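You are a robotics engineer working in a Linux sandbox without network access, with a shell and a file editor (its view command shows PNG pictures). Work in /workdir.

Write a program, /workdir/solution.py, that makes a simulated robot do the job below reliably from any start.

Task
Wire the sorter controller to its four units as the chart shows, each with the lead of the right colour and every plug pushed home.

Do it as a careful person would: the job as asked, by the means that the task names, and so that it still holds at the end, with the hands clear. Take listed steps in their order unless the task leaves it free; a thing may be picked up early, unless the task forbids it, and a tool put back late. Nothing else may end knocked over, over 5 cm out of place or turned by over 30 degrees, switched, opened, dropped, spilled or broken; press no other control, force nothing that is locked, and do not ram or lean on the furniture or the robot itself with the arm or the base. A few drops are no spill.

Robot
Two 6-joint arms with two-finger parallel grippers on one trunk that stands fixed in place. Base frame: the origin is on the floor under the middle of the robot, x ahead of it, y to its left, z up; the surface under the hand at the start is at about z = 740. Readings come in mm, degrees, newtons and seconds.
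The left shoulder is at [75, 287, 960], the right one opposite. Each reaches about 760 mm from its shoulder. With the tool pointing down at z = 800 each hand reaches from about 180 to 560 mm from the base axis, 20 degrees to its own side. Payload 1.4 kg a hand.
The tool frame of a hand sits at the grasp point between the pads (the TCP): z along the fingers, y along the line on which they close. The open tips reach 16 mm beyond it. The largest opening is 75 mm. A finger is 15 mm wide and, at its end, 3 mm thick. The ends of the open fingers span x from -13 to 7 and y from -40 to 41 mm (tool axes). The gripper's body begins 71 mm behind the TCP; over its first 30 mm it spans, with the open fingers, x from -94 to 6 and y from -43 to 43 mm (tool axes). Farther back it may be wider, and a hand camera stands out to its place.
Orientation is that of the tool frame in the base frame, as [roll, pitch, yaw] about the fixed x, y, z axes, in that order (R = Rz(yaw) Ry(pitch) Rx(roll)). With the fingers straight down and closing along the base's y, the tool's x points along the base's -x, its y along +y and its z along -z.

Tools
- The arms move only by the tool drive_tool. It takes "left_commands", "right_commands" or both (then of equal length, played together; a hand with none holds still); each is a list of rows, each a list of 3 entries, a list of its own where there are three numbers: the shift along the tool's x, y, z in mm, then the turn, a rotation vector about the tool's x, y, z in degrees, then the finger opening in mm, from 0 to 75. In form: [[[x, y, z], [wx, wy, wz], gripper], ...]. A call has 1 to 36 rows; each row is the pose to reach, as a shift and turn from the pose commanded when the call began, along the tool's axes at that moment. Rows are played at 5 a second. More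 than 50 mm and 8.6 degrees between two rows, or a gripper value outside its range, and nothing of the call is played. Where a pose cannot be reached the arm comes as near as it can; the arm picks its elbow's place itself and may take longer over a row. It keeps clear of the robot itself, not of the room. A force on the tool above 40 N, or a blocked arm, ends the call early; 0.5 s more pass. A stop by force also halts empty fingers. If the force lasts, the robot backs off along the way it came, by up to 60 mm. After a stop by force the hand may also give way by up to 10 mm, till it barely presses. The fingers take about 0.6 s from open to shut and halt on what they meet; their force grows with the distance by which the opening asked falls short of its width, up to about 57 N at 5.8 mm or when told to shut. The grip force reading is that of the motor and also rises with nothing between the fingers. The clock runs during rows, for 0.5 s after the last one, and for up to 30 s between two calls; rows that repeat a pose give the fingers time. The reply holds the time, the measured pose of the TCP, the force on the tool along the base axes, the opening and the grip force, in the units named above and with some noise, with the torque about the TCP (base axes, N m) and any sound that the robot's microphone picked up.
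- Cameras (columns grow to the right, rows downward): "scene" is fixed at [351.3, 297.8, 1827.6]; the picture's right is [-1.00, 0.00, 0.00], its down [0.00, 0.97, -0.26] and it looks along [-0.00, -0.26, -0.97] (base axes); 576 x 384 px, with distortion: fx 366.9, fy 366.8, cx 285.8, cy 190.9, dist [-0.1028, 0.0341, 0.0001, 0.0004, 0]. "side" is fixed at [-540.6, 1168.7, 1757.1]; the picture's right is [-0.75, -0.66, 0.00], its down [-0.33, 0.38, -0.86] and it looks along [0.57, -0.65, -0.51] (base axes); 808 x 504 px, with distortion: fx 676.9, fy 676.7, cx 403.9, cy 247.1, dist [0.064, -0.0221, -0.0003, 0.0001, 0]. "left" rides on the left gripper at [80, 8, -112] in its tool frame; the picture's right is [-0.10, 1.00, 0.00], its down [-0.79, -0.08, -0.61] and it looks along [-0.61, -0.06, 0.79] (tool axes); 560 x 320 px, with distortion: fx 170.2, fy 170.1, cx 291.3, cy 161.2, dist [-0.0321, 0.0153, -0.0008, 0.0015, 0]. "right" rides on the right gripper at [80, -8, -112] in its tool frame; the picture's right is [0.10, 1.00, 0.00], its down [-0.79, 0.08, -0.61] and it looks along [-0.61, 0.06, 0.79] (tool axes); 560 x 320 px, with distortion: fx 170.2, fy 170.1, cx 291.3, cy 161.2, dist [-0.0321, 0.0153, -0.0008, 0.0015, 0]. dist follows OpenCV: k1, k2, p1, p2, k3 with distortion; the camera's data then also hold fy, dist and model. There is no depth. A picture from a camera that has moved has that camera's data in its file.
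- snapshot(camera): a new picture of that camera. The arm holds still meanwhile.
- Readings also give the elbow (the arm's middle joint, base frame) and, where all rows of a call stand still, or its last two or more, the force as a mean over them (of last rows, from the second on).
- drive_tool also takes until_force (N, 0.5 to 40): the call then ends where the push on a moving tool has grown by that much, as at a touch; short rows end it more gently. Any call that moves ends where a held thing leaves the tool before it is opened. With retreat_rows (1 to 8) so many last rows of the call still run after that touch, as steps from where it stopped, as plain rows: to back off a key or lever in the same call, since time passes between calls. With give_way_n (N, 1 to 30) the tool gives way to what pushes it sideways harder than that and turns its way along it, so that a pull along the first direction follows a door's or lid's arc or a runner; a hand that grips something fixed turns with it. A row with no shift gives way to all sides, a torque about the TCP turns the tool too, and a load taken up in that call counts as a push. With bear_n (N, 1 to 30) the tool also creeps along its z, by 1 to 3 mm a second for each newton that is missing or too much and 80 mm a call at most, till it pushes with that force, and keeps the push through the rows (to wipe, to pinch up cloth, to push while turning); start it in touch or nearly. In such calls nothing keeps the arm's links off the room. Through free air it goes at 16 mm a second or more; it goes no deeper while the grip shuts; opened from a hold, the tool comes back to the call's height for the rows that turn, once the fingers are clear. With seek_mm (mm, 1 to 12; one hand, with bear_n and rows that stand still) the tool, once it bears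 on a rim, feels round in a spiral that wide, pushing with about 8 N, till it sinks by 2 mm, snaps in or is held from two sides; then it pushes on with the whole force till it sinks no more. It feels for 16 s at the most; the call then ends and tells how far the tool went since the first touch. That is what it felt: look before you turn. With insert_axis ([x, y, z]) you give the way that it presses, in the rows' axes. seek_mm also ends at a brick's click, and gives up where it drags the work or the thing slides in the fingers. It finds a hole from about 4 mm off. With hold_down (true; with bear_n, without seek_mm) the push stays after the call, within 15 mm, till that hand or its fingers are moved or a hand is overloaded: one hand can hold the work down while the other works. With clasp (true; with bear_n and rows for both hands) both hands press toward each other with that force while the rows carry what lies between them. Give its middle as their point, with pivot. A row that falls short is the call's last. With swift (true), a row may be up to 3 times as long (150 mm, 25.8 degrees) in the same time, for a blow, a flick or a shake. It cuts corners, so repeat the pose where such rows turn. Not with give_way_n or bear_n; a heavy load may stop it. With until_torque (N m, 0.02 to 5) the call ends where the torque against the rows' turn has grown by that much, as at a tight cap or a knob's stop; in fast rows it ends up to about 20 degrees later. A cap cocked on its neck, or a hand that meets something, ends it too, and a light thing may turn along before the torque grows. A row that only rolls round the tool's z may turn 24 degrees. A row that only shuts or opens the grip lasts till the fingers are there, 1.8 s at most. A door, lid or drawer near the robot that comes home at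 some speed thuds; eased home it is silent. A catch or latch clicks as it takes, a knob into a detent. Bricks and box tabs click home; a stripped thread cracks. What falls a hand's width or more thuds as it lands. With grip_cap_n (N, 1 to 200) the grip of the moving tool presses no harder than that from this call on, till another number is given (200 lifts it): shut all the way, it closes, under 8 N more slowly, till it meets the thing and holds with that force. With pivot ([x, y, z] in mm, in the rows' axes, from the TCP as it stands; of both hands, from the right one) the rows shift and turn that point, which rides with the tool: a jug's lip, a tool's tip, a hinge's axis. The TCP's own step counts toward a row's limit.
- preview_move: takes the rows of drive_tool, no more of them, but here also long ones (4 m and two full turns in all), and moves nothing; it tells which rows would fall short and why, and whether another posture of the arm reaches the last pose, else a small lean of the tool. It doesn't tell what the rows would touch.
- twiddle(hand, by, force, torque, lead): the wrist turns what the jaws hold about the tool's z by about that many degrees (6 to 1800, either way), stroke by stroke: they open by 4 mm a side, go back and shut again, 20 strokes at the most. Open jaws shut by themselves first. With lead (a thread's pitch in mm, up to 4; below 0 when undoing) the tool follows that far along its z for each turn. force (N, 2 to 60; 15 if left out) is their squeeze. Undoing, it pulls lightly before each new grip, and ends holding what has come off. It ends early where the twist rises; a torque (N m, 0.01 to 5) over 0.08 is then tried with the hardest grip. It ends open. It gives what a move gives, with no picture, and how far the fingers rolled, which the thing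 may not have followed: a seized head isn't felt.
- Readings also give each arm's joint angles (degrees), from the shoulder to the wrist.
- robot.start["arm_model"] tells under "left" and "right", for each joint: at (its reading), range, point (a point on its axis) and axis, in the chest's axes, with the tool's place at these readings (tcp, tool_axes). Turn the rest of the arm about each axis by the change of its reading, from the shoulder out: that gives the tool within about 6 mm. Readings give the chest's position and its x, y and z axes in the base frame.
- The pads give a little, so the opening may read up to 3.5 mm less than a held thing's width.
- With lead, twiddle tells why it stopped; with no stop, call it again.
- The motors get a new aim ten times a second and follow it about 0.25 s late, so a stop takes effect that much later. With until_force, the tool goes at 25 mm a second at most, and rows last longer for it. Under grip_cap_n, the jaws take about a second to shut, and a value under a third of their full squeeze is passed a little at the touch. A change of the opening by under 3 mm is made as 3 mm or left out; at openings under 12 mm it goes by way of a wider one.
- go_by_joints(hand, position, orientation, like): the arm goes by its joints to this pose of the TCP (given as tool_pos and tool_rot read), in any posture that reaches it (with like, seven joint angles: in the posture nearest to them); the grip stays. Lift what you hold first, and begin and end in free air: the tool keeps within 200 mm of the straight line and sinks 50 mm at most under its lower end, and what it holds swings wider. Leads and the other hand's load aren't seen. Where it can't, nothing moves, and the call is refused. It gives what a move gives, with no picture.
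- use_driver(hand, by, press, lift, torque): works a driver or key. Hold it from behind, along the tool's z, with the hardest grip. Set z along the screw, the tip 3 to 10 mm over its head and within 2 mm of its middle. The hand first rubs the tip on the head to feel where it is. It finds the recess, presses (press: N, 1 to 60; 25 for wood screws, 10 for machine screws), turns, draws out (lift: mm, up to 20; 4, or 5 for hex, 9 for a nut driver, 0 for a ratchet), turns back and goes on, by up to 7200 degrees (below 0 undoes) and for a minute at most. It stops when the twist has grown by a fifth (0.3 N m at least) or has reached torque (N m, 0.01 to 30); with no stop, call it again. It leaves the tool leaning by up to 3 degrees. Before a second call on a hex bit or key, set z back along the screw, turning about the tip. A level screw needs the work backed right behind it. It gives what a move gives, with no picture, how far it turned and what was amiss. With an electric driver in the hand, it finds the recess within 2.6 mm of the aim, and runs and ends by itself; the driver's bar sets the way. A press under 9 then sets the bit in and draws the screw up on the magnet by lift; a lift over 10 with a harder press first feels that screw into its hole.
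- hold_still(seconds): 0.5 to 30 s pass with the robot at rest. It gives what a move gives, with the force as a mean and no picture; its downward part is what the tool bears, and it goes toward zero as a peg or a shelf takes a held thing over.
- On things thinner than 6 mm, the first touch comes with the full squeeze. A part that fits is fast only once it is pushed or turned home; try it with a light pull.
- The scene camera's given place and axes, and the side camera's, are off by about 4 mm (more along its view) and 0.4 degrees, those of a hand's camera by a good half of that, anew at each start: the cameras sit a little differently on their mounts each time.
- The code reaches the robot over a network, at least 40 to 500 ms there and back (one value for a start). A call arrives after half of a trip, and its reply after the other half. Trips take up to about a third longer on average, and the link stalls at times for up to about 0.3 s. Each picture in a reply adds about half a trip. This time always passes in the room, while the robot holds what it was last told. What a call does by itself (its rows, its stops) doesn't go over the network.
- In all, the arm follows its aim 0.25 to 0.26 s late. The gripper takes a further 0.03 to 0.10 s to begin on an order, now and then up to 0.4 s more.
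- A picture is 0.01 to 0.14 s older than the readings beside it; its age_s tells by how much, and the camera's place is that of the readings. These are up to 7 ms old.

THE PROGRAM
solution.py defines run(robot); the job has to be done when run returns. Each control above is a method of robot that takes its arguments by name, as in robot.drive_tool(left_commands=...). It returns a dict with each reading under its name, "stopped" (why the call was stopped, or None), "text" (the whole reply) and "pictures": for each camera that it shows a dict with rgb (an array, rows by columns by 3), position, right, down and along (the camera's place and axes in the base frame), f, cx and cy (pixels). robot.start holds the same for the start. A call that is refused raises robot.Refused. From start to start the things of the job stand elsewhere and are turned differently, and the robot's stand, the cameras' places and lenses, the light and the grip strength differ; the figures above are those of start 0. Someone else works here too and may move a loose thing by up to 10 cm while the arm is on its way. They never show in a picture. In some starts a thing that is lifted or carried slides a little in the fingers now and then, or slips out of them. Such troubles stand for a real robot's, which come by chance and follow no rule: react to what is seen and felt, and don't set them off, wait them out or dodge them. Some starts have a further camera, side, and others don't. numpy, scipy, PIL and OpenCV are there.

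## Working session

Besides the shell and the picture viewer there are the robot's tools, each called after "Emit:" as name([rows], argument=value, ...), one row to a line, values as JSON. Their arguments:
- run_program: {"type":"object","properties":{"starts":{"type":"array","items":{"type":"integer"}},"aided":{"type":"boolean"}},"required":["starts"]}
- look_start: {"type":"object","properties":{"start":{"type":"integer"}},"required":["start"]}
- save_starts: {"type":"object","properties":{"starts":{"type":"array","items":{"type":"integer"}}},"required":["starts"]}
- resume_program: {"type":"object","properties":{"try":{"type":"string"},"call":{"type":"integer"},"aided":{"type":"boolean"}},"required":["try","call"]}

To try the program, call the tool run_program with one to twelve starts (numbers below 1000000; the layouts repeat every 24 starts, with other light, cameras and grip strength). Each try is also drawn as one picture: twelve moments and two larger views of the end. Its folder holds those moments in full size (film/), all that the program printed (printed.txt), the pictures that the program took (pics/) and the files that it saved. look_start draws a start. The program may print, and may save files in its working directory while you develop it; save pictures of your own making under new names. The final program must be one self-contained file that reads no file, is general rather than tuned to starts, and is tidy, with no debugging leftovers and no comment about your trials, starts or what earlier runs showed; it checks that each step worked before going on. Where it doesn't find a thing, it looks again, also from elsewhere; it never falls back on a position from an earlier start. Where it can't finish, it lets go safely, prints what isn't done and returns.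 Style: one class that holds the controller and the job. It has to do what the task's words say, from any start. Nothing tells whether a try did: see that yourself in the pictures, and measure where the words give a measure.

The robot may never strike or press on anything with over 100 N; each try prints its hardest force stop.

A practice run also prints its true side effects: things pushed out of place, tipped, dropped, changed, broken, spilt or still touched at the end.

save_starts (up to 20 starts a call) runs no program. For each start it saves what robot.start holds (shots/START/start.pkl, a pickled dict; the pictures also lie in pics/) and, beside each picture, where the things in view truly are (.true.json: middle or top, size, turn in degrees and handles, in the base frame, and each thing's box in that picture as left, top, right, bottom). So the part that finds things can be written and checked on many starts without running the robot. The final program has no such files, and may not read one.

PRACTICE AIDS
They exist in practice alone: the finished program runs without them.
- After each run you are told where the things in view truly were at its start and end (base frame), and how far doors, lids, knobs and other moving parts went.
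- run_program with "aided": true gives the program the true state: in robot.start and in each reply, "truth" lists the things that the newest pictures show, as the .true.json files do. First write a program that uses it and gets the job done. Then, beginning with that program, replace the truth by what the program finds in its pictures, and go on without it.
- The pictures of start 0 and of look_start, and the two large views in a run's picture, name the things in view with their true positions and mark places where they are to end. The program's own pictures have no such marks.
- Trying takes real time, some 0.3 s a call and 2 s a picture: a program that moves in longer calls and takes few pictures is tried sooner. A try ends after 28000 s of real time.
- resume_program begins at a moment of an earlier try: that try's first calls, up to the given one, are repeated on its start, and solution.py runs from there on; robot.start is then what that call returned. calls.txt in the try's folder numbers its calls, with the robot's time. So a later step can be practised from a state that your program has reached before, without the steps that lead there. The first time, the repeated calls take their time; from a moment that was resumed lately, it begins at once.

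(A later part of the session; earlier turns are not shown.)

```bash
cd /workdir; cat runs/013_start0/log.txt; cat runs/013_start7/log.txt
```

```text
4 view left [-172.5 361.1 112.4] 0.94 w*1.7(-50,-21,150,9) y*2.0(-44,38,-10,0) y*1.8(-21,432,0,0) r*1.9(-23,95,-8,0) r*1.8(-17,389,4,0)
6 view left [-173.9 105.8 110.1] 0.94 w*1.7(-20,-31,21,0) y*2.0(-44,39,-8,0) y*2.0(-21,433,4,0) b*1.8(-23,-408,-23,0) r*1.9(-18,391,8,0) r*1.9(-22,99,0,0)
9 view right [-166.9 -380.2 118.4] 0.95 w*1.7(-18,-31,19,0) w*1.6(57,-416,10,0) y2.0(-21,433,4,0) y*1.8(-45,44,0,0) b*1.8(-23,-406,-14,0) r1.9(-18,391,8,0) r*1.5(-20,106,19,0)
11 view right [-179.4 -102.9 113.5] 0.98 w*1.7(-19,-32,14,0) w*1.6(103,-119,-179,0) y*2.0(-42,44,0,0) y*1.3(-20,440,26,0) b*1.9(-22,-408,-19,0) b*1.4(52,-125,-7,0) r*1.8(-12,396,14,0) r*1.8(-24,98,0,0)
11 == connect B 19.5
13 view right [-128.7 42.6 112.0] 0.97 w*1.7(-20,-31,19,0) w1.6(103,-119,-179,0) y*2.1(-43,40,-4,0) y*1.9(-19,437,8,0) b1.9(-22,-408,-19,0) b1.4(52,-125,-7,0) r*1.9(-15,393,8,0) r*1.8(-24,98,0,0)
13 pick right (34, 0) 64
15    follow 0.95 [-44.3 41.0 6.7][-3.4 1.4 -0.4]0.82 [-44.6 41.3 6.8][-2.3 0.6 -0.3]0.73 2.08
17    follow 0.89 [-42.4 41.0 6.7][-4.2 3.7 -0.9]0.85 [-44.4 41.1 7.0][-4.9 1.7 -0.4]0.66 2.04
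19    miss [-1.1 -1.7 0.6] [-0.4, 0.5, 1.4]
20    shut 15.0 57.1
21    grip [-0.0 -3.8 -0.3] [-0.0 -2.4 -0.0] 0.66 tip [-21.3 3.8 -5.3] row 0.87
23    grip [-0.5 -0.5 0.1] [0.3 -0.8 -0.1] 0.86 tip [-20.7 4.4 -5.7] row 0.85
26    trim [-0.5 -0.1 -0.2]
27    feel 0 [2.4 0.0 0.1] [4.5 3.1 0.0]
28    heard snap
28    push 22 [16.6 0.1 0.2] True
33    seat B -1.0 1.81 row 0.86
33 == connect D 56.6
35 view right [-110.0 99.8 110.2] 0.94 w*1.8(-18,-30,17,0) w1.6(103,-119,-179,0) y*2.0(-21,432,12,0) b1.9(-22,-408,-19,0) b1.4(52,-125,-7,0) r*2.0(-24,98,0,0) r*1.9(-15,393,8,0)
35 pick right (34, 0) 52
37    follow 0.89 [-22.4 97.6 6.9][-2.0 0.6 0.0]0.95 [-22.4 97.7 6.8][-1.9 0.4 -0.1]0.96 1.99
39    follow 0.82 [-20.6 97.7 6.8][-2.4 1.8 -0.4]0.92 [-20.9 97.9 6.8][-1.9 1.7 -0.2]0.91 1.93
41    miss [0.1 -0.9 0.7] [-1.9, -1.3, 0.1]
42    shut 15.0 57.0
43    grip [-0.1 -3.8 -0.3] [0.2 -0.3 -0.1] 0.62 tip [-19.5 3.9 -4.1] row 0.81
45    grip [0.3 -0.2 0.0] [-0.1 -0.3 0.0] 0.73 tip [-19.8 4.0 -4.2] row 0.89
48    trim [-0.5 0.4 0.1]
49    feel 0 [1.0 -0.1 -0.5] [3.4 3.3 0.6]
50    heard snap
50    push 22 [13.9 0.9 0.2] True
55    seat D -1.0 1.79 row 0.88
55 == connect A 95.5
57 view right [-102.7 -29.6 111.4] 0.93 w*1.6(-18,-32,10,0) w1.6(103,-119,-179,0) y2.0(-21,432,12,0) b1.9(-22,-408,-19,0) b*1.4(52,-126,-14,0) r1.9(-15,393,8,0)
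57 haul right 6 [-72.9 -80.6 82.0 0.9] [-91.1 -24.1 -163.5]
64    pinch 3.4 [-71.8 -79.9 -0.1]
67 == connect C 124.2
69 view right [-44.6 -128.3 112.1] 0.92 w*1.5(-66,55,-49,9) w1.3(103,-119,-179,0) y2.0(-21,432,12,0) b1.9(-22,-408,-19,0) b*1.6(49,-132,-26,0) r1.9(-15,393,8,0)
69 haul right 10 [-45.4 -125.6 38.0 1.0] [-142.0 -25.0 -180.0]
75    pinch 3.1 [-45.2 -125.6 -0.1]
78 == connect A 147.5
81 view left [-151.2 57.8 112.2] 0.89 w*1.9(-50,-346,-34,0) w*1.4(122,135,-172,0) y*1.9(-20,433,23,0) b*1.9(-85,-81,-59,0) b1.9(-22,-408,-19,0) r1.9(-15,393,8,0)
81 no haul [0.6 0.8 1.0 1.0 1.0 1.0 1.0 1.0 1.0 1.0 1.0 1.0 1.0 1.0 1.0 1.0 1.0 1.0 1.0 1.0 1.0 1.0 1.0 1.0 0.8 0.6]
81 == connect C 154.2
84 view right [-171.7 -76.9 112.8] 0.96 w*1.9(-48,-347,-29,0) w1.4(122,135,-172,0) y*1.8(-21,431,19,0) b*2.0(-120,-242,10,0) b*1.9(-82,-79,-55,0) r1.9(-15,393,8,0)
84 pick right (34, 0) 66
86    follow 0.61 [-84.5 -81.4 6.8][-61.7 -0.5 0.5]0.18 [-92.4 -85.3 7.1][-62.9 -0.1 0.0]0.92 1.98
88    follow 0.84 [-92.3 -83.7 6.9][-63.5 0.5 -0.0]0.18 [-89.2 -80.3 7.3][-61.9 0.1 0.5]0.96 1.88
90    miss [1.1 -2.2 0.0] [-0.5, -1.5, 1.1]
91    shut 15.0 57.7
92    grip [0.0 -4.0 -0.4] [-0.2 -1.3 0.1] 0.88 tip [-19.5 4.0 -6.0] row 0.79
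94    grip [0.2 -0.2 -0.8] [-0.1 -1.1 -0.0] 0.84 tip [-19.6 4.1 -5.6] row 0.91
97    trim [0.0 0.5 -0.1]
98    feel 0 [-0.1 -1.2 -0.5] [2.4 2.9 0.1]
99    heard snap
99    push 22 [14.5 0.4 0.4] True
104    seat C -2.0 1.80 row 0.85
104 == connect SENSOR 203.9
107 view left [-107.3 430.2 112.9] 0.88 w1.9(-48,-347,-29,0) w*1.7(-86,84,131,9) y*2.1(-22,430,14,0) b2.0(-120,-242,10,0) r*1.9(-46,223,10,0)
107 pick left (34, 0) 60
109    follow 0.91 [-20.7 429.4 6.7][13.3 0.5 0.1]0.76 [-21.0 429.6 6.8][13.4 0.3 0.6]0.73 2.06
111    follow 0.78 [-19.2 429.4 6.7][14.0 1.8 0.5]0.62 [-21.2 429.9 7.0][14.7 0.3 0.3]0.43 1.97
113    miss [-1.8 -0.1 -0.4] [-1.8, 0.4, 1.8]
114    shut 15.0 57.4
115    grip [-0.1 -2.0 1.0] [0.0 -0.1 0.0] 0.73 tip [-21.1 2.0 -6.8] row 0.82
117    grip [0.2 0.4 0.4] [-0.0 1.2 0.0] 0.83 tip [-21.4 1.5 -6.7] row 0.78
120    trim [-0.6 0.7 -0.1]
121    feel 0 [1.5 -0.7 0.1] [4.9 2.3 1.6]
122    heard snap
122    push 22 [14.8 0.5 1.4] True
127    seat SENSOR -2.0 1.44 row 0.80
127 == connect GATES 245.4
129 view left [-130.5 225.7 112.0] 0.86 w1.9(-48,-347,-29,0) w*1.8(-61,60,-29,0) b2.0(-120,-242,10,0) r*2.0(-45,222,10,0)
129 pick left (34, 0) 70
131    follow 0.84 [-45.0 224.0 6.6][12.8 0.2 -0.6]0.95 [-45.5 223.9 6.8][12.8 -0.1 0.2]0.94 1.97
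133    follow 0.78 [-43.9 224.3 6.3][13.3 -0.2 -0.2]0.94 [-46.0 224.2 6.9][13.8 -0.9 0.6]0.89 1.84
135    miss [1.2 1.7 -0.1] [-1.1, 0.3, -0.2]
136    shut 15.0 56.8
137    grip [0.0 -2.2 0.9] [0.0 -0.7 0.0] 0.77 tip [-18.7 2.2 -5.2] row 0.81
139    grip [-0.1 0.6 0.3] [-0.2 0.3 -0.0] 0.81 tip [-18.6 1.6 -5.4] row 0.68
142    trim [0.2 0.4 -0.3]
143    feel 0 [0.2 0.7 -0.2] [3.9 1.9 0.8]
144    heard snap
144    push 22 [12.5 0.7 0.2] True
149    seat GATES 2.0 1.75 row 0.78
149 == connect BELT 283.0
152 view right [-133.8 -347.0 111.1] 0.90 w1.8(-61,60,-29,0) w*1.6(-49,-342,-26,0) b*1.9(-120,-244,19,0)
152 pick right (34, 0) 55
154    follow 0.97 [-49.5 -345.4 7.3][-27.8 -0.7 0.6]0.86
156    follow 0.82 [-48.6 -345.9 7.4][-28.4 -1.0 0.2]0.67
158    miss [1.1 0.3 1.2] [-1.2, 0.6, 1.0]
159    shut 15.0 57.0
160    grip [0.3 -4.0 0.5] [-0.0 -0.4 0.1] 0.79 tip [-19.2 4.0 -5.0] row 0.95
162    grip [0.0 -0.1 -1.8] [-0.0 1.0 -0.0] 0.71 tip [-19.3 4.1 -2.9] row 0.75
165    trim [-0.1 0.6 -0.9]
166    feel 0 [-0.5 -1.2 -0.2] [-1.2 3.6 -0.6]
167    push 22 [2.0 1.6 -0.6] False
168    push 26 [2.2 0.2 -0.4] False
169    STOP stopped in row 9 (right hand): the arm was blocked; the commanded pose is now the measured one
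169    push 30 [-14.6 -1.1 -3.4] False
172    grip [-0.0 -0.3 -1.0] [0.1 0.8 -0.0] 0.70 tip [-19.3 4.4 -1.5] row 0.84
175    trim [-1.2 -0.9 -1.3]
176    feel 0 [-1.0 -0.3 -0.9] [-0.3 3.4 -0.2]
177    push 22 [2.2 0.2 -0.0] False
178    STOP stopped in row 9 (right hand): the arm was blocked; the commanded pose is now the measured one
178    push 26 [-9.1 -0.2 -6.2] False
180 put down [-65.0 -190.0 7.0]
184 == connect COUNTER 354.5
186 view right [-173.3 -245.3 113.3] 0.88 w*1.7(-71,-182,29,0) w*1.5(-57,69,-41,0) b*1.9(-173,-200,10,0)
186 no haul [0.6 0.6 0.6 0.4 0.2 0.0 0.0 0.0 0.0 0.0 0.0 0.0 0.0 0.0 0.0 0.0 0.0 0.0 0.0 0.0 0.0 0.0 0.0 0.0 0.0 0.0]
186 == connect COUNTER 356.2
188 view right [-177.6 -202.1 112.3] 0.92 w*1.7(-75,-181,34,0) w*1.6(-57,68,-41,0) b*2.0(-172,-200,10,0)
188 no haul [0.6 0.8 1.0 1.0 0.8 0.6 0.4 0.2 0.0 0.0 0.0 0.0 0.0 0.0 0.0 0.0 0.0 0.0 0.0 0.0 0.0 0.0 0.0 0.0 0.0 0.0]
188 == connect COUNTER 358.7
190 view right [-173.7 -201.2 111.6] 0.90 w*1.8(-74,-181,34,0) w*1.6(-57,68,-41,0) b*2.0(-173,-200,12,0)
190 no haul [0.6 0.8 1.0 0.8 0.6 0.4 0.2 0.0 0.0 0.0 0.0 0.0 0.0 0.0 0.0 0.0 0.0 0.0 0.0 0.0 0.0 0.0 0.0 0.0 0.0 0.0]
190 == connect A 361.2
193 view left [-140.7 72.1 111.4] 0.84 w*1.9(-73,-180,45,0) w*1.5(-57,69,-38,0) b2.0(-173,-200,12,0)
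193 pick left (34, 0) 67
195    follow 0.90 [-55.7 68.7 7.3][-37.1 -0.4 0.2]0.86 [-54.7 69.4 7.1][-32.6 -0.5 0.1]0.88 1.69
197    follow 0.85 [-55.3 69.4 7.2][-34.8 0.6 -0.5]0.64
199    miss [3.2 3.5 1.0] [-1.4, 1.3, 1.2]
201    miss [2.7 2.2 1.0] [1.2, -0.4, -0.4]
202    shut 15.0 56.4
203    grip [-0.2 -1.6 0.4] [0.0 0.6 0.1] 0.78 tip [-18.5 1.6 -5.1] row 0.82
205    grip [-0.3 -0.5 0.1] [-0.2 -0.8 0.0] 0.76 tip [-18.1 2.1 -5.5] row 0.73
208    trim [1.5 1.1 -0.0]
209    feel 0 [1.9 1.4 0.5] [4.9 1.1 1.2]
210    heard snap
210    push 22 [11.8 0.2 0.8] True
215    seat A 4.0 1.50 row 0.77
215 == connect BELT 406.4
218 view right [-157.8 -179.4 113.3] 0.86 w*1.8(-76,-182,45,0) b*1.3(-171,-211,10,0)
218 pick right (34, 0) 52
220    follow 0.89 [-74.8 -184.8 7.0][40.0 0.5 -1.0]0.75
222    follow 0.84 [-75.1 -184.8 7.0][40.1 0.0 -1.3]0.68
224    miss [0.3 -0.3 0.6] [-1.2, 0.5, 1.0]
225    shut 15.0 57.0
226    grip [-0.4 -4.0 -0.4] [0.2 -1.6 -0.1] 0.80 tip [-18.6 4.1 -4.8] row 0.76
228    grip [0.1 -0.2 1.7] [-0.0 0.5 0.0] 0.80 tip [-18.8 4.3 -6.3] row 0.75
231    trim [0.4 -0.9 0.1]
232    feel 0 [-0.2 -0.3 -1.3] [0.9 3.0 0.5]
233    heard snap
233    push 22 [10.3 2.0 0.6] True
238    seat BELT 7.0 1.42 row 0.77
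238 == connect COUNTER 451.0
240 view right [-172.5 -211.6 113.1] 0.85 b*1.9(-117,-178,45,0)
240 pick right (34, 0) 22
242    follow 0.87 [-117.3 -174.5 7.3][44.8 -0.8 -0.4]0.85 [-116.8 -174.0 7.2][44.6 -0.6 0.0]0.82 1.65
244    follow 0.75 [-118.4 -175.1 7.2][45.6 -0.9 0.0]0.83 [-119.2 -175.9 7.4][45.7 -0.4 -0.0]0.85 1.59
246    miss [0.8 -0.6 0.3] [-0.9, 0.4, 1.1]
247    shut 15.0 57.2
248    grip [0.4 -3.4 2.1] [0.0 -0.7 0.0] 0.77 tip [-18.0 3.4 -6.1] row 0.78
250    grip [0.4 -1.0 0.8] [-0.0 0.3 -0.0] 0.82 tip [-18.4 4.4 -6.7] row 0.68
253    trim [0.7 -0.3 0.4]
254    feel 0 [-5.0 -0.2 -0.4] [-2.1 2.4 3.0]
255    push 22 [4.0 0.9 2.4] False
256    heard snap
256    push 26 [8.2 1.0 3.2] True
261    seat COUNTER 5.0 0.60 row 0.76
END 497.9 missing [] {'SENSOR': 0, 'GATES': 0, 'A': 2, 'B': 0, 'C': 1, 'D': 0, 'BELT': 1, 'COUNTER': 3}
4 view left [-167.1 364.4 112.2] 0.88 w*1.8(-61,-22,-14,0) y*2.0(-45,26,-14,0) y*1.9(20,413,-4,0) b*1.5(-46,-101,23,0) r*1.9(-86,391,10,0) r*1.9(-30,104,0,0)
6 view left [-171.7 106.5 111.7] 0.84 w*2.0(-60,-21,-7,0) y*2.0(-42,25,-10,0) y*1.9(19,413,4,0) b*1.7(-47,-107,7,0) b*1.4(12,-408,-108,0) r*1.9(-28,105,7,0) r*1.8(-84,392,14,0)
9 view right [-168.9 -377.5 116.5] 0.94 w*1.8(-130,-406,-6,0) w*1.7(-64,-27,-27,0) y1.9(19,413,4,0) y*1.7(-43,29,4,0) b*1.8(-46,-104,19,0) b*1.7(30,-388,7,0) r1.8(-84,392,14,0) r*1.4(-25,111,23,0)
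11 view right [-170.6 -102.9 112.5] 0.91 w*1.9(-61,-22,-10,0) w*1.3(-127,-407,-10,0) y*2.0(-41,27,-4,0) y*1.7(20,414,12,0) b*1.9(-46,-106,14,0) b*1.6(34,-390,0,0) r1.8(-84,392,14,0) r*1.7(-29,106,10,0)
11 == connect B 20.5
14 view left [-129.7 23.8 111.3] 0.85 w*2.0(-63,-22,-10,0) w*1.4(57,134,-154,0) y*2.1(-42,23,-10,0) y*1.6(20,413,0,0) b*1.9(-46,-108,10,0) b*1.4(7,-406,-123,0) r*1.8(-29,105,10,0) r1.8(-84,392,14,0)
14 pick left (34, 0) 67
16    follow 0.88 [-42.7 23.4 6.9][-10.1 1.2 0.0]0.60 [-43.0 25.6 7.0][-9.8 0.3 -0.2]0.88 2.17
18    follow 0.77 [-43.2 25.5 7.0][-11.3 -1.1 0.1]0.83 [-43.3 25.4 6.9][-11.5 -1.3 0.3]0.83 2.12
20    miss [0.8 0.9 1.2] [-1.3, 0.4, 1.3]
21    shut 15.1 56.7
22    grip [0.1 -1.1 0.9] [-0.1 0.6 0.2] 0.80 tip [-18.5 1.1 -4.6] row 0.78
24    grip [-0.4 -0.3 0.5] [0.0 1.2 0.0] 0.80 tip [-18.2 1.3 -4.7] row 0.77
27    trim [1.2 0.7 0.6]
28    feel 0 [-0.4 0.6 -0.2] [3.7 2.0 1.8]
29    heard snap
29    push 22 [13.3 1.5 1.4] True
34    seat B -2.0 1.70 row 0.77
34 == connect A 63.3
36 view left [-45.9 132.9 113.3] 0.82 w*1.8(-61,-21,-8,0) y*1.9(19,412,4,0) b*1.8(-46,-104,19,0) b1.4(7,-406,-123,0) r*2.0(-27,105,10,0) r1.8(-84,392,14,0)
36 pick left (34, 0) 75
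38    follow 0.89 [-60.9 -22.6 7.3][-10.6 -0.3 -0.0]0.83 [-60.7 -22.7 7.2][-10.6 -0.6 0.0]0.83 1.84
40    follow 0.83 [-60.1 -22.1 7.2][-10.7 -1.4 -0.2]0.59
42    miss [0.3 0.7 0.5] [-2.0, 2.0, 4.2]
43    shut 15.1 56.8
44    grip [-0.4 -1.0 0.0] [0.1 -1.6 0.0] 0.65 tip [-18.4 1.1 -5.2] row 0.78
46    grip [-0.5 -0.2 0.4] [-0.1 1.7 0.0] 0.59 tip [-18.1 1.3 -5.1] row 0.70
49    trim [0.2 0.1 -0.6]
50    feel 0 [0.7 1.1 1.2] [2.8 1.4 0.3]
51    heard snap
51    push 22 [10.4 1.0 0.2] True
56    seat A 5.0 1.66 row 0.72
56 == connect C 102.4
59 view right [-133.0 -102.4 112.1] 0.86 w*1.3(-37,-114,109,9) y*1.5(22,414,10,0) b*1.9(-47,-105,14,0) b*1.6(34,-390,4,0) r1.8(-84,392,14,0) r*1.3(-30,113,23,0)
59 pick right (34, 0) 66
61    follow 0.78 [-45.1 -106.3 6.8][15.4 0.3 -0.6]0.94 [-45.1 -105.9 6.8][16.6 0.6 0.3]0.89 1.97
63    follow 0.78 [-43.9 -105.6 6.6][15.3 1.9 -1.3]0.80 [-46.0 -105.6 7.0][17.4 0.6 -0.2]0.72 1.88
65    miss [0.9 -0.2 0.4] [-0.8, 0.0, 1.6]
66    shut 14.8 56.7
67    grip [0.1 -0.3 0.3] [-0.0 -1.4 0.0] 0.70 tip [-17.9 0.3 -4.6] row 0.78
69    grip [0.0 -0.1 -0.5] [-0.1 -1.0 0.1] 0.95 tip [-17.9 0.4 -4.5] row 0.78
72    trim [0.9 -0.2 0.1]
73    feel 0 [-0.8 -0.7 -1.1] [2.4 3.0 1.2]
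74    push 22 [11.2 -0.5 -0.8] False
75    heard snap
75    push 26 [16.1 -0.6 -1.0] True
80    seat C -2.0 1.75 row 0.77
80 == connect D 149.8
83 view left [-116.3 112.4 112.8] 0.77 w*1.4(-47,67,41,0) y*1.9(21,414,8,0) b*1.4(-48,-323,-157,0) r*2.1(-27,105,8,0) r1.8(-84,392,14,0)
83 haul left 3 [-89.6 102.4 -24.0 1.0] [156.0 -25.0 180.0]
90    pinch 3.6 [-87.5 101.4 2.9]
93 == connect D 180.9
96 view right [-150.3 -81.6 111.2] 0.88 w*1.5(-131,-358,-41,0) y*1.9(-63,213,-29,0) b*1.4(-48,-316,-176,0) r*1.9(-40,-19,14,0) r1.8(-84,392,14,0)
96 pick right (34, 0) 75
98    follow 0.79 [-40.6 -19.3 6.5][17.3 0.1 -0.1]0.83 [-41.4 -19.2 6.8][19.3 -0.2 -0.1]0.74 1.93
100    follow 0.80 [-39.5 -19.0 6.2][16.2 -0.5 -0.4]0.76 [-40.8 -18.6 6.6][20.3 -0.7 -0.2]0.72 1.90
102    miss [2.6 -1.1 1.8] [-1.6, -1.9, 0.9]
103    shut 14.8 57.3
104    grip [0.1 0.2 1.0] [0.0 0.4 -0.0] 0.79 tip [-17.9 -0.2 -4.3] row 0.79
106    grip [-0.5 -0.3 -0.4] [-0.0 -0.6 0.0] 0.75 tip [-17.4 0.1 -4.1] row 0.78
109    heard pop
109    trim [-12.8 13.1 -5.1]
110    feel 0 [1.9 -9.5 -2.5] [1.7 4.4 -0.9]
111    feel 2.5 [1.7 4.4 -0.9] [2.8 1.0 -0.1]
112    heard snap
112    push 22 [10.6 2.2 -0.5] True
117    seat D -2.0 1.71 row 0.79
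117 == connect BELT 232.2
119 view right [-174.9 -358.6 112.8] 0.84 w*1.7(-132,-357,-45,0) y1.9(-63,213,-29,0) b*1.4(-55,-326,-154,0) r1.8(-84,392,14,0)
119 pick right (34, 0) 5
121    follow 0.96 [-131.5 -358.4 7.3][-41.0 0.1 0.7]0.75
123    follow 0.81 [-132.5 -359.3 7.2][-43.5 -0.1 0.7]0.76
125    miss [0.5 -1.5 -0.5] [-0.9, 0.3, 1.2]
126    shut 15.1 57.1
127    grip [-0.2 -1.5 0.7] [-0.1 0.2 0.1] 0.78 tip [-18.7 1.5 -7.1] row 0.84
129    grip [-0.3 0.9 0.5] [0.0 0.2 0.1] 0.86 tip [-18.4 0.6 -7.5] row 0.72
132    trim [0.9 0.4 1.1]
133    feel 0 [0.7 0.4 -0.9] [2.8 3.0 1.1]
134    heard snap
134    push 22 [11.1 1.0 1.0] True
139    seat BELT 7.0 1.38 row 0.73
139 == connect SENSOR 273.2
142 view left [-149.1 212.9 112.7] 0.74 y*2.0(-53,178,-45,0) b1.4(-55,-326,-154,0) r*1.8(-103,246,37,0)
142 pick left (34, 0) 61
144    follow 0.75 [-53.4 178.0 7.0][-41.7 -1.6 -0.1]0.86 [-51.6 177.0 7.1][-39.8 0.1 -0.2]0.80 2.06
146    follow 0.73 [-53.0 177.3 7.0][-42.7 -1.4 0.4]0.70 [-53.0 177.9 7.2][-41.7 -0.7 0.5]0.70 1.93
148    miss [0.7 1.4 0.9] [-1.5, 1.4, 2.7]
149    shut 15.1 57.2
150    grip [-0.2 -1.5 -0.2] [-0.2 -1.1 0.0] 0.70 tip [-19.5 1.5 -4.5] row 0.74
152    grip [-0.0 0.3 1.1] [-0.2 -1.9 0.1] 0.84 tip [-19.3 1.1 -6.2] row 0.68
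155    trim [-0.1 0.5 -0.5]
156    feel 0 [1.2 0.2 -0.5] [2.7 3.2 2.3]
157    heard snap
157    push 22 [13.4 2.3 2.2] True
162    seat SENSOR -2.0 1.38 row 0.69
162 == connect GATES 318.6
164 view left [-173.4 245.4 112.2] 0.72 b1.4(-55,-326,-154,0) r1.6(-103,246,37,0)
166 view left [-174.4 259.7 112.1] 0.72 b1.4(-55,-326,-154,0) r1.3(-103,246,37,0)
168 view left [-68.2 258.9 113.1] 0.74 b1.4(-55,-326,-154,0)
170 view left [-171.9 131.7 112.1] 0.74 b*1.5(-24,-320,0,0)
172 view left [-174.4 402.9 112.3] 0.72 b1.5(-24,-320,0,0)
174 view left [-66.0 128.5 111.1] 0.74 b*1.9(-3,-19,93,0)
176 view left [-67.0 402.9 112.4] 0.72 b1.9(-3,-19,93,0)
178 view left [-176.0 -5.3 110.8] 0.76 b1.9(-3,-19,93,0)
180 view left [-64.2 3.2 112.3] 0.71 b1.9(-3,-19,93,0)
180 == connect COUNTER 347.7
183 view right [-93.9 -21.7 115.8] 0.82 b1.9(-3,-19,93,0) r*1.5(-105,250,63,0)
185 view right [-67.4 -1.9 114.6] 0.80 b1.9(-3,-19,93,0) r1.5(-105,250,63,0)
187 view right [-66.6 -131.9 111.0] 0.84 b1.9(-3,-19,93,0) r1.5(-105,250,63,0)
189 view right [-174.0 -1.3 112.1] 0.80 b1.9(-3,-19,93,0) r1.5(-105,250,63,0)
192 view left [-64.0 128.9 117.1] 0.74 b*2.0(-5,-17,93,0) r1.5(-105,250,63,0)
195 view right [-91.4 -15.0 113.8] 0.80 b2.0(-5,-17,93,0) r*1.5(-105,249,63,0)
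197 view right [-176.3 -125.3 111.1] 0.79 b2.0(-5,-17,93,0) r*1.3(-105,248,63,0)
200 view left [-176.0 128.6 110.0] 0.77 b2.0(-5,-17,93,0)
203 view right [-68.1 -259.7 115.8] 0.80 b2.0(-5,-17,93,0)
206 view left [-66.3 260.4 112.0] 0.72 b2.0(-5,-17,93,0)
206 == connect COUNTER 399.4
209 view right [-87.2 -18.8 112.1] 0.79 b2.0(-5,-17,93,0)
211 view right [-64.5 1.0 114.1] 0.78 b2.0(-5,-17,93,0)
213 view right [-63.4 -127.9 113.0] 0.83 b2.0(-5,-17,93,0)
215 view right [-177.3 0.9 114.3] 0.81 b2.0(-5,-17,93,0)
218 view left [-63.8 126.8 112.9] 0.73 b*1.9(-4,-19,93,0)
221 view right [-90.1 -18.9 111.6] 0.81 b1.9(-4,-19,93,0) r*1.3(-108,248,68,0)
223 view right [-178.0 -126.3 113.9] 0.80 b1.9(-4,-19,93,0) r*1.3(-106,248,63,0)
226 view left [-177.1 125.9 109.3] 0.76 b1.9(-4,-19,93,0)
229 view right [-68.2 -259.7 112.5] 0.81 b*1.7(-24,-315,8,0)
231 view right [-109.8 -313.3 116.6] 0.85 b*1.5(-22,-313,10,0)
231 pick right (34, 0) 59
233    follow 0.74 [-22.2 -314.9 6.8][9.8 1.5 -0.3]0.79
235    follow 0.61 [-21.3 -314.8 7.1][9.5 1.9 -0.4]0.87
237    miss [1.0 -0.5 2.6] [-1.3, -0.3, 0.3]
239    miss [1.6 -0.2 0.9] [-0.5, -0.7, 1.3]
240    shut 14.8 57.0
241    grip [-0.0 -0.9 -0.3] [-0.1 -0.1 0.1] 0.68 tip [-19.4 0.9 -4.4] row 0.57
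243    grip [0.2 0.6 0.7] [0.1 0.4 -0.0] 0.72 tip [-19.6 0.3 -5.0] row 0.62
246    trim [0.1 -0.3 0.4]
247    feel 0 [-0.4 0.6 -1.3] [4.8 3.7 2.5]
248    heard snap
248    push 22 [16.3 2.3 2.0] True
253    seat COUNTER 5.0 0.58 row 0.73
253 == connect GATES 485.4
256 view left [-66.5 260.5 111.4] 0.73
258 view left [-172.4 262.0 111.5] 0.69
260 view left [-65.0 130.9 112.3] 0.73
262 view left [-171.7 128.9 115.2] 0.72
264 view left [-64.7 401.5 111.8] 0.72
266 view left [-173.6 398.8 111.1] 0.75
268 view left [-66.4 -1.1 114.4] 0.71
270 view left [-171.7 -1.9 114.3] 0.74
270 == connect GATES 513.7
272 view left [-64.6 259.7 116.1] 0.74
274 view left [-172.6 258.3 113.6] 0.70
276 view left [-63.4 127.8 115.2] 0.74
278 view left [-175.8 131.5 109.4] 0.73
280 view left [-61.7 402.5 114.9] 0.73
282 view left [-174.0 403.0 107.6] 0.72
284 view left [-64.1 2.8 114.9] 0.73
286 view left [-176.5 0.5 111.0] 0.75
286 == connect GATES 540.1
288 view left [-64.1 261.0 114.9] 0.76
290 view left [-172.8 261.2 110.7] 0.69
292 view left [-61.9 128.4 113.1] 0.72
294 view left [-171.6 126.7 110.7] 0.73
296 view left [-64.0 400.9 114.2] 0.72
298 view left [-172.3 399.6 112.5] 0.73 r*1.3(-110,248,52,0)
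300 view left [-174.3 249.4 108.8] 0.70
302 view left [-63.6 1.1 115.1] 0.72
304 view left [-175.2 2.4 113.1] 0.73
END 571.7 missing ['GATES'] {'SENSOR': 0, 'GATES': 4, 'A': 0, 'B': 0, 'C': 0, 'D': 1, 'BELT': 0, 'COUNTER': 1}
```

View /workdir/runs/013_start0/film.png

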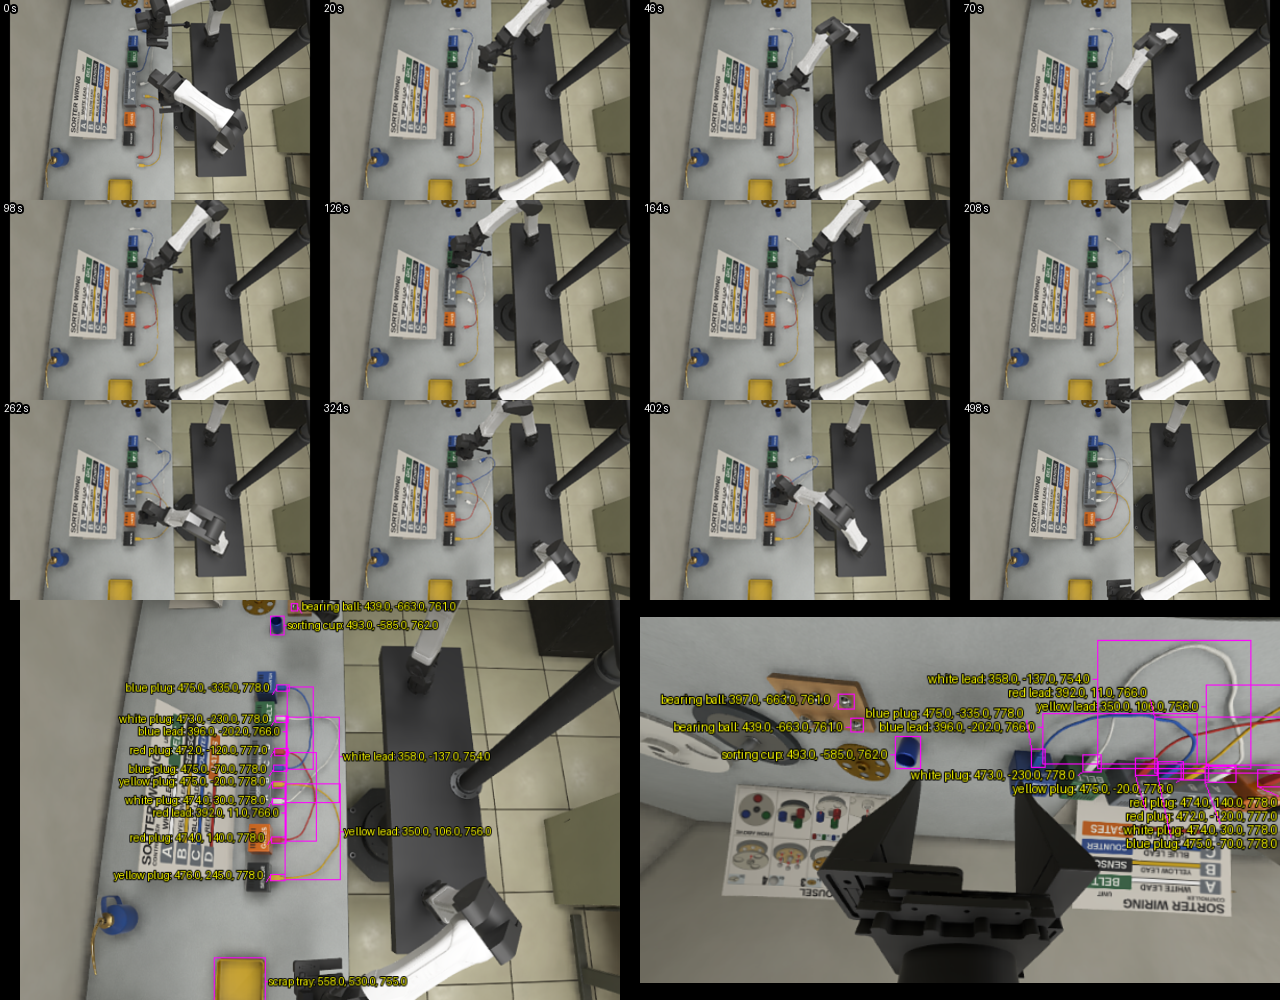

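```bash
cd /workdir && cat runs/013_start20/log.txt | cut -c1-230
```

```text
4 view left [-172.6 370.2 111.3] 0.95 w*1.9(-51,-41,-4,0) y*2.1(-97,412,0,0) y*2.1(-105,18,-8,0) b*1.5(-87,-81,10,0) r*2.0(-8,22,0,0) r*1.9(-69,310,7,0)
6 view left [-172.0 109.4 115.9] 0.93 w*1.8(-53,-43,-8,0) y*2.1(-104,20,-8,0) y*1.9(-96,416,4,0) b*1.9(-87,-86,0,0) r*2.0(-9,25,8,0) r*1.9(-70,313,14,0)
9 view right [-164.7 -367.4 118.8] 0.95 w*1.8(-99,-428,-4,0) w*1.7(-50,-41,-7,0) y2.1(-104,20,-8,0) y1.9(-96,416,4,0) b*1.9(-88,-376,-4,0) b*1.8(-86,-80,10,0) r1.9(-70,313,14,0) r*1.7(-8,35,27,0)
11 view right [-174.2 -99.4 109.0] 0.98 w*1.9(-50,-42,-7,0) w*1.7(-128,-414,138,10) y*2.0(-105,24,0,0) y1.9(-96,416,4,0) b*1.9(-84,-381,-8,0) b*1.9(-89,-84,4,0) r*1.8(-69,314,19,0) r*1.7(-10,30,19,0)
11 == connect B 17.5
14 view left [-176.3 23.9 114.5] 0.96 w*1.9(-51,-42,-4,0) w*1.3(-100,-440,-57,0) y*2.1(-103,21,-4,0) y1.9(-96,416,4,0) b*2.0(-86,-87,-4,0) b*1.9(-85,-380,-8,0) r*2.0(-7,26,7,0) r*1.9(-69,312,14,0)
14 pick left (34, 0) 56
16    follow 0.95 [-103.9 23.3 7.0][0.4 1.3 -0.1]0.86 [-104.1 23.1 7.0][-0.8 0.8 0.0]0.91 2.08
18    follow 0.90 [-103.0 23.0 7.1][0.3 2.1 -0.0]0.72 [-103.5 22.9 7.0][-0.1 1.4 -0.1]0.71 2.03
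20    miss [1.0 1.0 2.1] [-1.9, 0.6, 2.2]
21    shut 15.1 53.4
22    grip [0.2 0.4 -0.5] [-0.2 -0.8 -0.0] 0.85 tip [-19.2 -0.4 -3.1] row 0.89
24    grip [-0.1 -0.0 0.2] [-0.2 -0.1 0.1] 0.85 tip [-19.2 -0.5 -3.4] row 0.90
27    trim [-0.8 0.9 -0.4]
28    feel 0 [0.9 -0.4 -0.3] [6.1 2.1 1.8]
29    push 22 [13.3 1.3 0.5] False
30    heard snap
30    push 26 [17.7 1.5 0.1] True
35    seat B -1.0 1.68 row 0.90
35 == connect A 56.9
37 view left [-135.8 -41.3 110.2] 0.96 w*1.8(-53,-42,-8,0) w1.3(-100,-440,-57,0) y1.9(-96,416,4,0) b*1.9(-88,-85,0,0) b*1.8(-84,-381,-7,0) r*1.9(-8,25,6,0) r1.9(-69,312,14,0)
37 pick left (34, 0) 57
39    follow 0.90 [-51.3 -42.3 7.2][-7.3 -0.8 0.2]0.87 [-50.8 -42.4 7.0][-7.3 -0.7 0.2]0.89 1.66
41    follow 0.88 [-51.0 -42.9 6.9][-8.6 -0.7 0.2]0.86
43    miss [2.9 -0.4 2.4] [-2.0, 2.1, 0.6]
44    shut 14.8 53.9
45    grip [-0.1 -0.0 -0.4] [-0.2 -1.7 0.1] 0.69 tip [-17.2 -0.1 -2.5] row 0.86
47    grip [-0.3 0.1 -0.5] [-0.2 1.9 0.0] 0.74 tip [-17.0 -0.2 -1.5] row 0.82
50    trim [0.1 -0.2 1.0]
51    feel 0 [1.0 -0.2 -0.8] [2.4 0.8 -1.5]
52    push 22 [5.2 -0.4 -2.6] False
53    push 26 [6.1 0.2 -2.3] False
54    STOP stopped in row 9 (left hand): the arm was blocked; the commanded pose is now the measured one
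54    push 30 [3.8 0.3 -2.6] False
57    grip [-0.5 -0.1 0.0] [-0.1 1.1 -0.0] 0.80 tip [-16.5 -0.1 -1.2] row 0.80
60    trim [0.2 0.3 0.2]
61    feel 0 [0.0 2.2 -0.5] [2.0 1.2 -1.5]
62    push 22 [5.3 0.4 -2.0] False
63    push 26 [6.0 0.5 -2.4] False
64    STOP stopped in row 9 (left hand): the arm was blocked; the commanded pose is now the measured one
64    push 30 [2.1 0.8 -2.6] False
66 put down [-65.0 85.0 7.0]
70 == connect C 118.8
72 view left [-173.2 -85.1 111.2] 0.97 w*2.0(-141,-385,-59,0) w*1.7(-64,94,10,0) y1.9(-96,416,4,0) b*1.9(-84,-378,-14,0) b*1.9(-86,-84,-8,0) r*2.0(-8,28,14,0) r1.9(-69,312,14,0)
72 pick left (34, 0) 42
74    follow 0.91 [-85.6 -85.3 6.9][-9.2 -0.0 0.0]0.97 [-85.6 -85.3 6.9][-9.1 0.0 0.1]0.97 1.93
76    follow 0.83 [-84.6 -85.5 7.0][-8.8 1.1 -0.4]0.89 [-86.1 -85.1 7.3][-8.8 0.2 -0.0]0.88 1.80
78    miss [1.2 0.3 2.0] [-1.5, 1.5, 0.6]
79    shut 15.0 54.0
80    grip [0.2 -0.2 0.2] [-0.0 0.2 0.0] 0.85 tip [-18.7 0.2 -3.2] row 0.82
82    grip [0.0 0.3 -0.2] [-0.1 -0.3 0.0] 0.71 tip [-18.8 -0.1 -3.1] row 0.90
85    trim [0.6 0.5 -0.0]
86    feel 0 [1.0 0.5 -0.2] [5.4 0.8 0.5]
87    heard snap
87    push 22 [15.6 0.3 0.0] True
92    seat C -1.0 1.79 row 0.86
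92 == connect D 149.9
95 view right [-90.3 28.4 114.1] 0.89 w2.0(-141,-385,-59,0) w*1.7(-67,95,14,0) y1.9(-96,416,4,0) b1.9(-84,-378,-14,0) r*1.5(-68,317,23,0) r*1.3(-14,17,-4,0)
95 haul right 4 [-82.0 28.3 -35.0 1.0] [138.1 -24.1 163.5]
102    pinch 5.8 [-68.6 35.0 7.6]
105 == connect BELT 179.6
107 view right [-173.5 -387.4 110.6] 0.91 w*1.8(-139,-376,-59,0) w1.7(-67,95,14,0) y1.9(-96,416,4,0) b*1.8(-104,-329,-29,0) r*1.7(-15,-5,34,0) r1.5(-68,317,23,0)
107 pick right (34, 0) 59
109    follow 0.73 [-140.2 -378.4 7.2][-59.6 -0.8 0.8]0.64
111    follow 0.76 [-141.2 -378.4 7.1][-60.9 -1.2 0.5]0.83
113    miss [3.1 1.6 0.1] [-0.5, 0.3, 0.4]
115    miss [1.4 0.4 -0.7] [0.6, 0.5, -0.6]
116    shut 15.1 53.9
117    grip [-0.2 -1.8 1.2] [-0.0 1.7 0.0] 0.71 tip [-20.1 1.8 -7.2] row 0.84
119    grip [-0.1 -0.4 -0.2] [0.2 -0.1 0.1] 0.75 tip [-20.1 2.3 -7.1] row 0.75
122    trim [1.8 -1.2 0.7]
123    feel 0 [1.1 0.8 -1.2] [4.1 3.6 0.7]
124    heard snap
124    push 22 [12.4 0.3 0.5] True
129    seat BELT 9.0 1.40 row 0.83
129 == connect A 215.7
132 view left [-149.1 95.2 98.4] 0.87 w*1.7(-59,192,-8,0) y1.9(-96,416,4,0) b1.8(-104,-329,-29,0) r*1.9(-69,267,10,0) r*1.7(-7,-15,0,0)
132 pick left (34, 0) 64
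134    follow 0.74 [-59.5 192.2 6.9][-9.7 -0.7 0.2]0.55
136    follow 0.72 [-59.8 193.1 7.0][-5.0 0.8 0.2]0.73
138    miss [13.6 8.5 0.9] [-10.2, 4.0, 12.0]
140    miss [15.4 2.5 0.9] [-2.4, 1.7, 2.1]
142    miss [18.7 2.3 1.0] [0.5, -0.1, 0.1]
143    shut 14.8 54.5
144    grip [-0.5 0.5 0.8] [-0.3 -0.2 0.0] 0.89 tip [-2.2 -0.5 -6.1] row 0.70
146    grip [0.2 0.4 -1.1] [-0.4 -2.4 0.2] 0.85 tip [-2.2 -0.9 -5.1] row 0.76
146 put down [-65.0 85.0 7.0]
150 == connect D 246.3
153 view right [-88.6 -16.1 110.5] 0.88 w*1.7(-56,84,-53,0) y1.9(-96,416,4,0) b1.8(-104,-329,-29,0) r*2.0(-8,-11,8,0) r*1.4(-67,263,-4,0)
153 haul right 4 [-77.0 -9.2 -25.0 0.9] [155.0 -25.0 -180.0]
160    pinch 3.7 [-74.7 -10.2 0.3]
163 == connect GATES 270.6
166 view left [-158.5 267.6 95.7] 0.88 w*1.9(-56,86,-49,0) y*2.0(-90,395,14,0) b1.8(-104,-329,-29,0) r2.0(-65,-80,0,0) r*1.9(-75,207,14,0)
166 pick left (34, 0) 76
168    follow 0.78 [-73.1 210.3 6.8][17.4 -0.2 -0.5]0.98 [-74.4 209.9 7.2][16.6 -0.7 0.2]0.98 1.86
170    follow 0.85 [-71.7 210.9 6.8][17.8 -0.1 -0.3]0.94 [-73.4 210.5 7.2][17.9 -0.7 0.4]0.95 1.81
172    miss [15.0 -6.4 1.0] [-5.3, -0.7, 7.0]
173    STOP stopped in row 2 (left hand): the force on the tool passed its limit at 40 N (the readings are from after the stop); the commanded pose is now the measured one
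174    miss [17.3 -7.6 1.3] [0.9, -0.6, 0.9]
176    miss [1.2 0.4 0.6] [0.0, -0.2, -1.0]
177    shut 15.1 54.3
178    grip [-0.5 0.8 0.4] [0.1 0.5 -0.1] 0.75 tip [-19.7 -0.8 -5.1] row 0.78
180    grip [-0.1 0.2 -0.3] [0.1 -0.4 -0.0] 0.84 tip [-19.6 -0.9 -4.9] row 0.76
183    trim [-0.9 0.6 0.1]
184    feel 0 [1.7 0.8 -0.7] [4.1 1.9 0.7]
185    heard snap
185    push 22 [11.5 0.9 -0.1] True
191    seat GATES 1.0 1.76 row 0.81
191 == connect SENSOR 309.2
193 view left [-174.5 398.4 111.7] 0.85 w1.9(-56,86,-49,0) y*2.1(-88,394,10,0) b1.8(-104,-329,-29,0) r2.0(-65,-80,0,0)
193 pick left (34, 0) 54
195    follow 0.85 [-88.6 393.8 6.7][10.9 1.1 -0.0]0.82 [-89.0 393.8 6.8][11.3 0.8 0.4]0.83 2.07
197    follow 0.77 [-87.9 394.2 6.7][11.5 2.4 0.6]0.75 [-89.9 393.9 6.9][11.8 0.6 0.3]0.67 1.97
199    miss [-2.8 1.2 1.9] [-2.2, 0.6, 5.2]
200    shut 15.1 53.9
201    grip [-0.6 0.6 -0.4] [0.2 0.0 -0.1] 0.74 tip [-23.6 -0.6 -3.2] row 0.79
203    grip [0.2 -0.9 0.5] [-0.0 1.2 0.0] 0.80 tip [-23.9 0.3 -3.2] row 0.79
206    trim [0.1 0.0 -0.5]
207    feel 0 [0.6 0.8 0.4] [5.3 2.8 4.1]
208    push 22 [13.5 0.9 1.5] False
209    STOP stopped in row 10 (left hand): the arm was blocked; the commanded pose is now the measured one
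209    push 26 [15.4 -0.5 0.5] False
215    seat SENSOR -2.0 1.43 row 0.83
215 == connect COUNTER 344.8
218 view right [-175.9 -331.3 112.2] 0.89 w1.9(-56,86,-49,0) y2.1(-87,394,11,2) b*1.8(-103,-315,-21,0) r2.0(-65,-80,0,0)
218 pick right (34, 0) 46
220    follow 0.92 [-101.9 -317.5 6.8][-21.5 0.9 0.1]0.92 [-102.3 -317.3 6.9][-21.3 0.8 -0.1]0.94 1.89
222    follow 0.81 [-101.0 -317.9 6.8][-21.9 1.8 -0.3]0.95 [-103.0 -317.3 7.2][-22.0 0.5 -0.5]0.91 1.72
224    miss [3.5 -2.7 1.3] [-1.7, 0.9, 0.8]
226    miss [4.6 -1.7 2.0] [-0.2, -0.2, -0.6]
228    miss [2.0 -2.0 0.4] [1.7, -0.6, -1.2]
229    shut 15.1 53.9
230    grip [-0.2 -2.4 -0.3] [-0.0 -0.6 0.0] 0.71 tip [-18.7 2.4 -5.2] row 0.82
232    grip [0.0 -0.5 0.0] [-0.2 -1.2 0.0] 0.79 tip [-18.6 2.8 -5.6] row 0.68
235    trim [-0.6 -2.1 -1.3]
236    feel 0 [2.0 -1.5 1.4] [4.1 1.6 2.0]
237    push 22 [11.6 -1.2 0.2] False
238    heard snap
238    push 26 [16.9 -1.8 -0.3] True
243    seat COUNTER 2.0 0.61 row 0.81
243 == connect A 386.0
246 view left [-143.7 89.4 110.5] 0.87 w*1.9(-9,109,-45,0) y2.1(-87,394,11,2) r*1.3(-69,-96,-10,0)
246 pick left (26, -2) 64
248    follow 0.80 [-7.6 109.7 7.2][-44.5 -0.6 0.0]0.61 [-8.0 111.7 7.4][-14.0 -0.3 -0.4]0.63 1.46
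250    follow 0.67 [-8.6 111.2 7.5][-20.8 -0.3 0.6]0.74
252    miss [3.7 -2.8 1.7] [1.1, 0.4, 0.9]
254    miss [1.0 -2.6 -0.1] [0.7, -0.9, -0.5]
255    shut 15.2 54.1
256    grip [-0.2 0.7 0.6] [0.4 0.3 -0.1] 0.63 tip [-22.0 -0.5 -5.6] row 0.74
258    grip [-0.1 -0.5 0.0] [-0.2 -1.4 0.1] 0.69 tip [-21.7 -0.1 -6.2] row 0.78
261    trim [1.6 -0.1 0.7]
262    feel 0 [-0.9 2.4 -2.4] [0.4 10.2 -0.1]
263    feel 2.5 [0.4 10.2 -0.1] [0.8 -2.4 3.1]
264    push 22 [3.1 0.2 2.9] False
265    push 26 [4.2 0.7 2.7] False
266    STOP stopped in row 10 (left hand): the arm was blocked; the commanded pose is now the measured one
266    push 30 [3.4 0.7 2.6] False
272    seat A 6.0 0.94 row 0.79
272 == connect D 438.1
275 view right [-154.1 -98.3 101.0] 0.85 w1.9(-8,111,-20,0) y2.1(-87,394,11,2) r*1.4(-68,-95,-7,0)
275 pick right (34, 0) 61
277    follow 0.68 [-67.4 -96.1 6.7][-7.3 -1.1 -0.1]0.89
279    follow 0.70 [-65.8 -96.7 6.8][-7.1 -1.3 -0.0]0.86
281    miss [-0.6 -2.3 -0.3] [-6.9, -2.8, 8.5]
282    shut 15.1 54.0
283    grip [0.1 -3.0 1.5] [-0.1 -0.2 0.1] 0.65 tip [-17.6 3.0 -7.5] row 0.65
285    grip [-0.0 0.7 -0.1] [-0.1 -0.2 0.0] 0.69 tip [-17.5 2.3 -7.4] row 0.66
288    trim [1.4 -2.5 -4.5]
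289    feel 0 [1.6 0.6 -0.3] [4.8 0.7 -0.6]
290    heard snap
290    push 22 [11.7 -0.3 -0.5] True
295    seat D -1.0 1.57 row 0.74
295 == connect SENSOR 474.5
298 view left [-176.0 395.6 112.2] 0.80 w1.9(-8,111,-20,0) y1.8(-87,394,11,2)
300 view left [-176.5 399.9 112.3] 0.77 w1.9(-8,111,-20,0) y1.6(-87,394,11,2)
302 view left [-66.9 400.8 110.8] 0.80 w*1.4(-26,17,176,0) y1.3(-87,394,11,2)
304 view left [-173.7 261.1 113.5] 0.76 w1.4(-26,17,176,0)
306 view left [-65.2 262.4 112.0] 0.80 w*1.6(18,42,6,9)
308 view left [-177.0 130.1 107.7] 0.76 w1.6(18,42,6,9)
310 view left [-64.5 127.7 115.0] 0.78 w1.6(18,42,6,9)
312 view left [-172.0 -0.9 113.7] 0.81 w1.6(18,42,6,9)
314 view left [-63.3 0.6 114.1] 0.80 w1.6(18,42,6,9)
314 == connect A 496.5
316 view left [-64.9 43.9 110.7] 0.81 w1.6(18,42,6,9)
318 view left [-63.0 1.5 114.9] 0.79 w1.6(18,42,6,9)
320 view left [-62.5 127.8 105.9] 0.79 w1.6(18,42,6,9)
323 view right [-67.1 -128.3 104.0] 0.78 w1.6(18,42,6,9)
325 view right [-174.2 1.2 106.0] 0.78 w*1.5(-68,26,-117,10)
328 view left [-152.6 24.4 114.6] 0.82
330 view left [-174.8 127.8 112.3] 0.78
332 view left [-68.2 260.6 111.0] 0.81 w*1.5(13,45,7,0)
334 view left [-72.2 45.3 112.4] 0.79 w1.5(13,45,7,0)
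337 view right [-171.8 -130.7 105.6] 0.75 w1.5(13,45,7,0)
340 view left [-175.9 260.8 113.3] 0.75 w1.5(13,45,7,0)
340 == connect SENSOR 537.1
342 view left [-65.6 401.1 112.0] 0.80 w1.5(13,45,7,0)
344 view left [-176.8 401.7 112.3] 0.79 w1.5(13,45,7,0)
346 view left [-63.7 262.3 112.3] 0.81 w*1.7(19,46,14,9)
348 view left [-172.5 259.2 110.3] 0.76 w1.7(19,46,14,9)
350 view left [-67.7 129.8 115.1] 0.79 w1.7(19,46,14,9)
352 view left [-174.6 125.4 113.7] 0.78 w*1.5(13,72,162,10)
354 view left [-66.8 1.4 113.2] 0.81 w1.5(13,72,162,10)
356 view left [-174.4 0.4 111.0] 0.81 w*1.3(-66,22,-113,0)
356 == connect SENSOR 555.1
358 view left [-67.9 401.4 112.7] 0.78 w*1.3(-32,24,169,0)
360 view left [-175.0 399.6 111.5] 0.77 w*1.3(-20,39,14,0)
362 view left [-61.5 260.5 111.3] 0.81 w*1.8(20,41,6,9)
364 view left [-172.9 260.1 109.5] 0.74 w1.8(20,41,6,9)
366 view left [-67.2 126.4 112.1] 0.76 w*2.2(32,64,-4,0)
368 view left [-175.0 127.0 113.7] 0.77 w*1.5(12,70,173,9)
370 view left [-64.5 2.2 111.6] 0.80 w1.5(12,70,173,9)
372 view left [-180.1 -0.9 109.2] 0.81 w1.5(12,70,173,9)
END 578.8 missing ['SENSOR', 'A'] {'SENSOR': 4, 'GATES': 0, 'A': 4, 'B': 0, 'C': 0, 'D': 2, 'BELT': 0, 'COUNTER': 0}
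```

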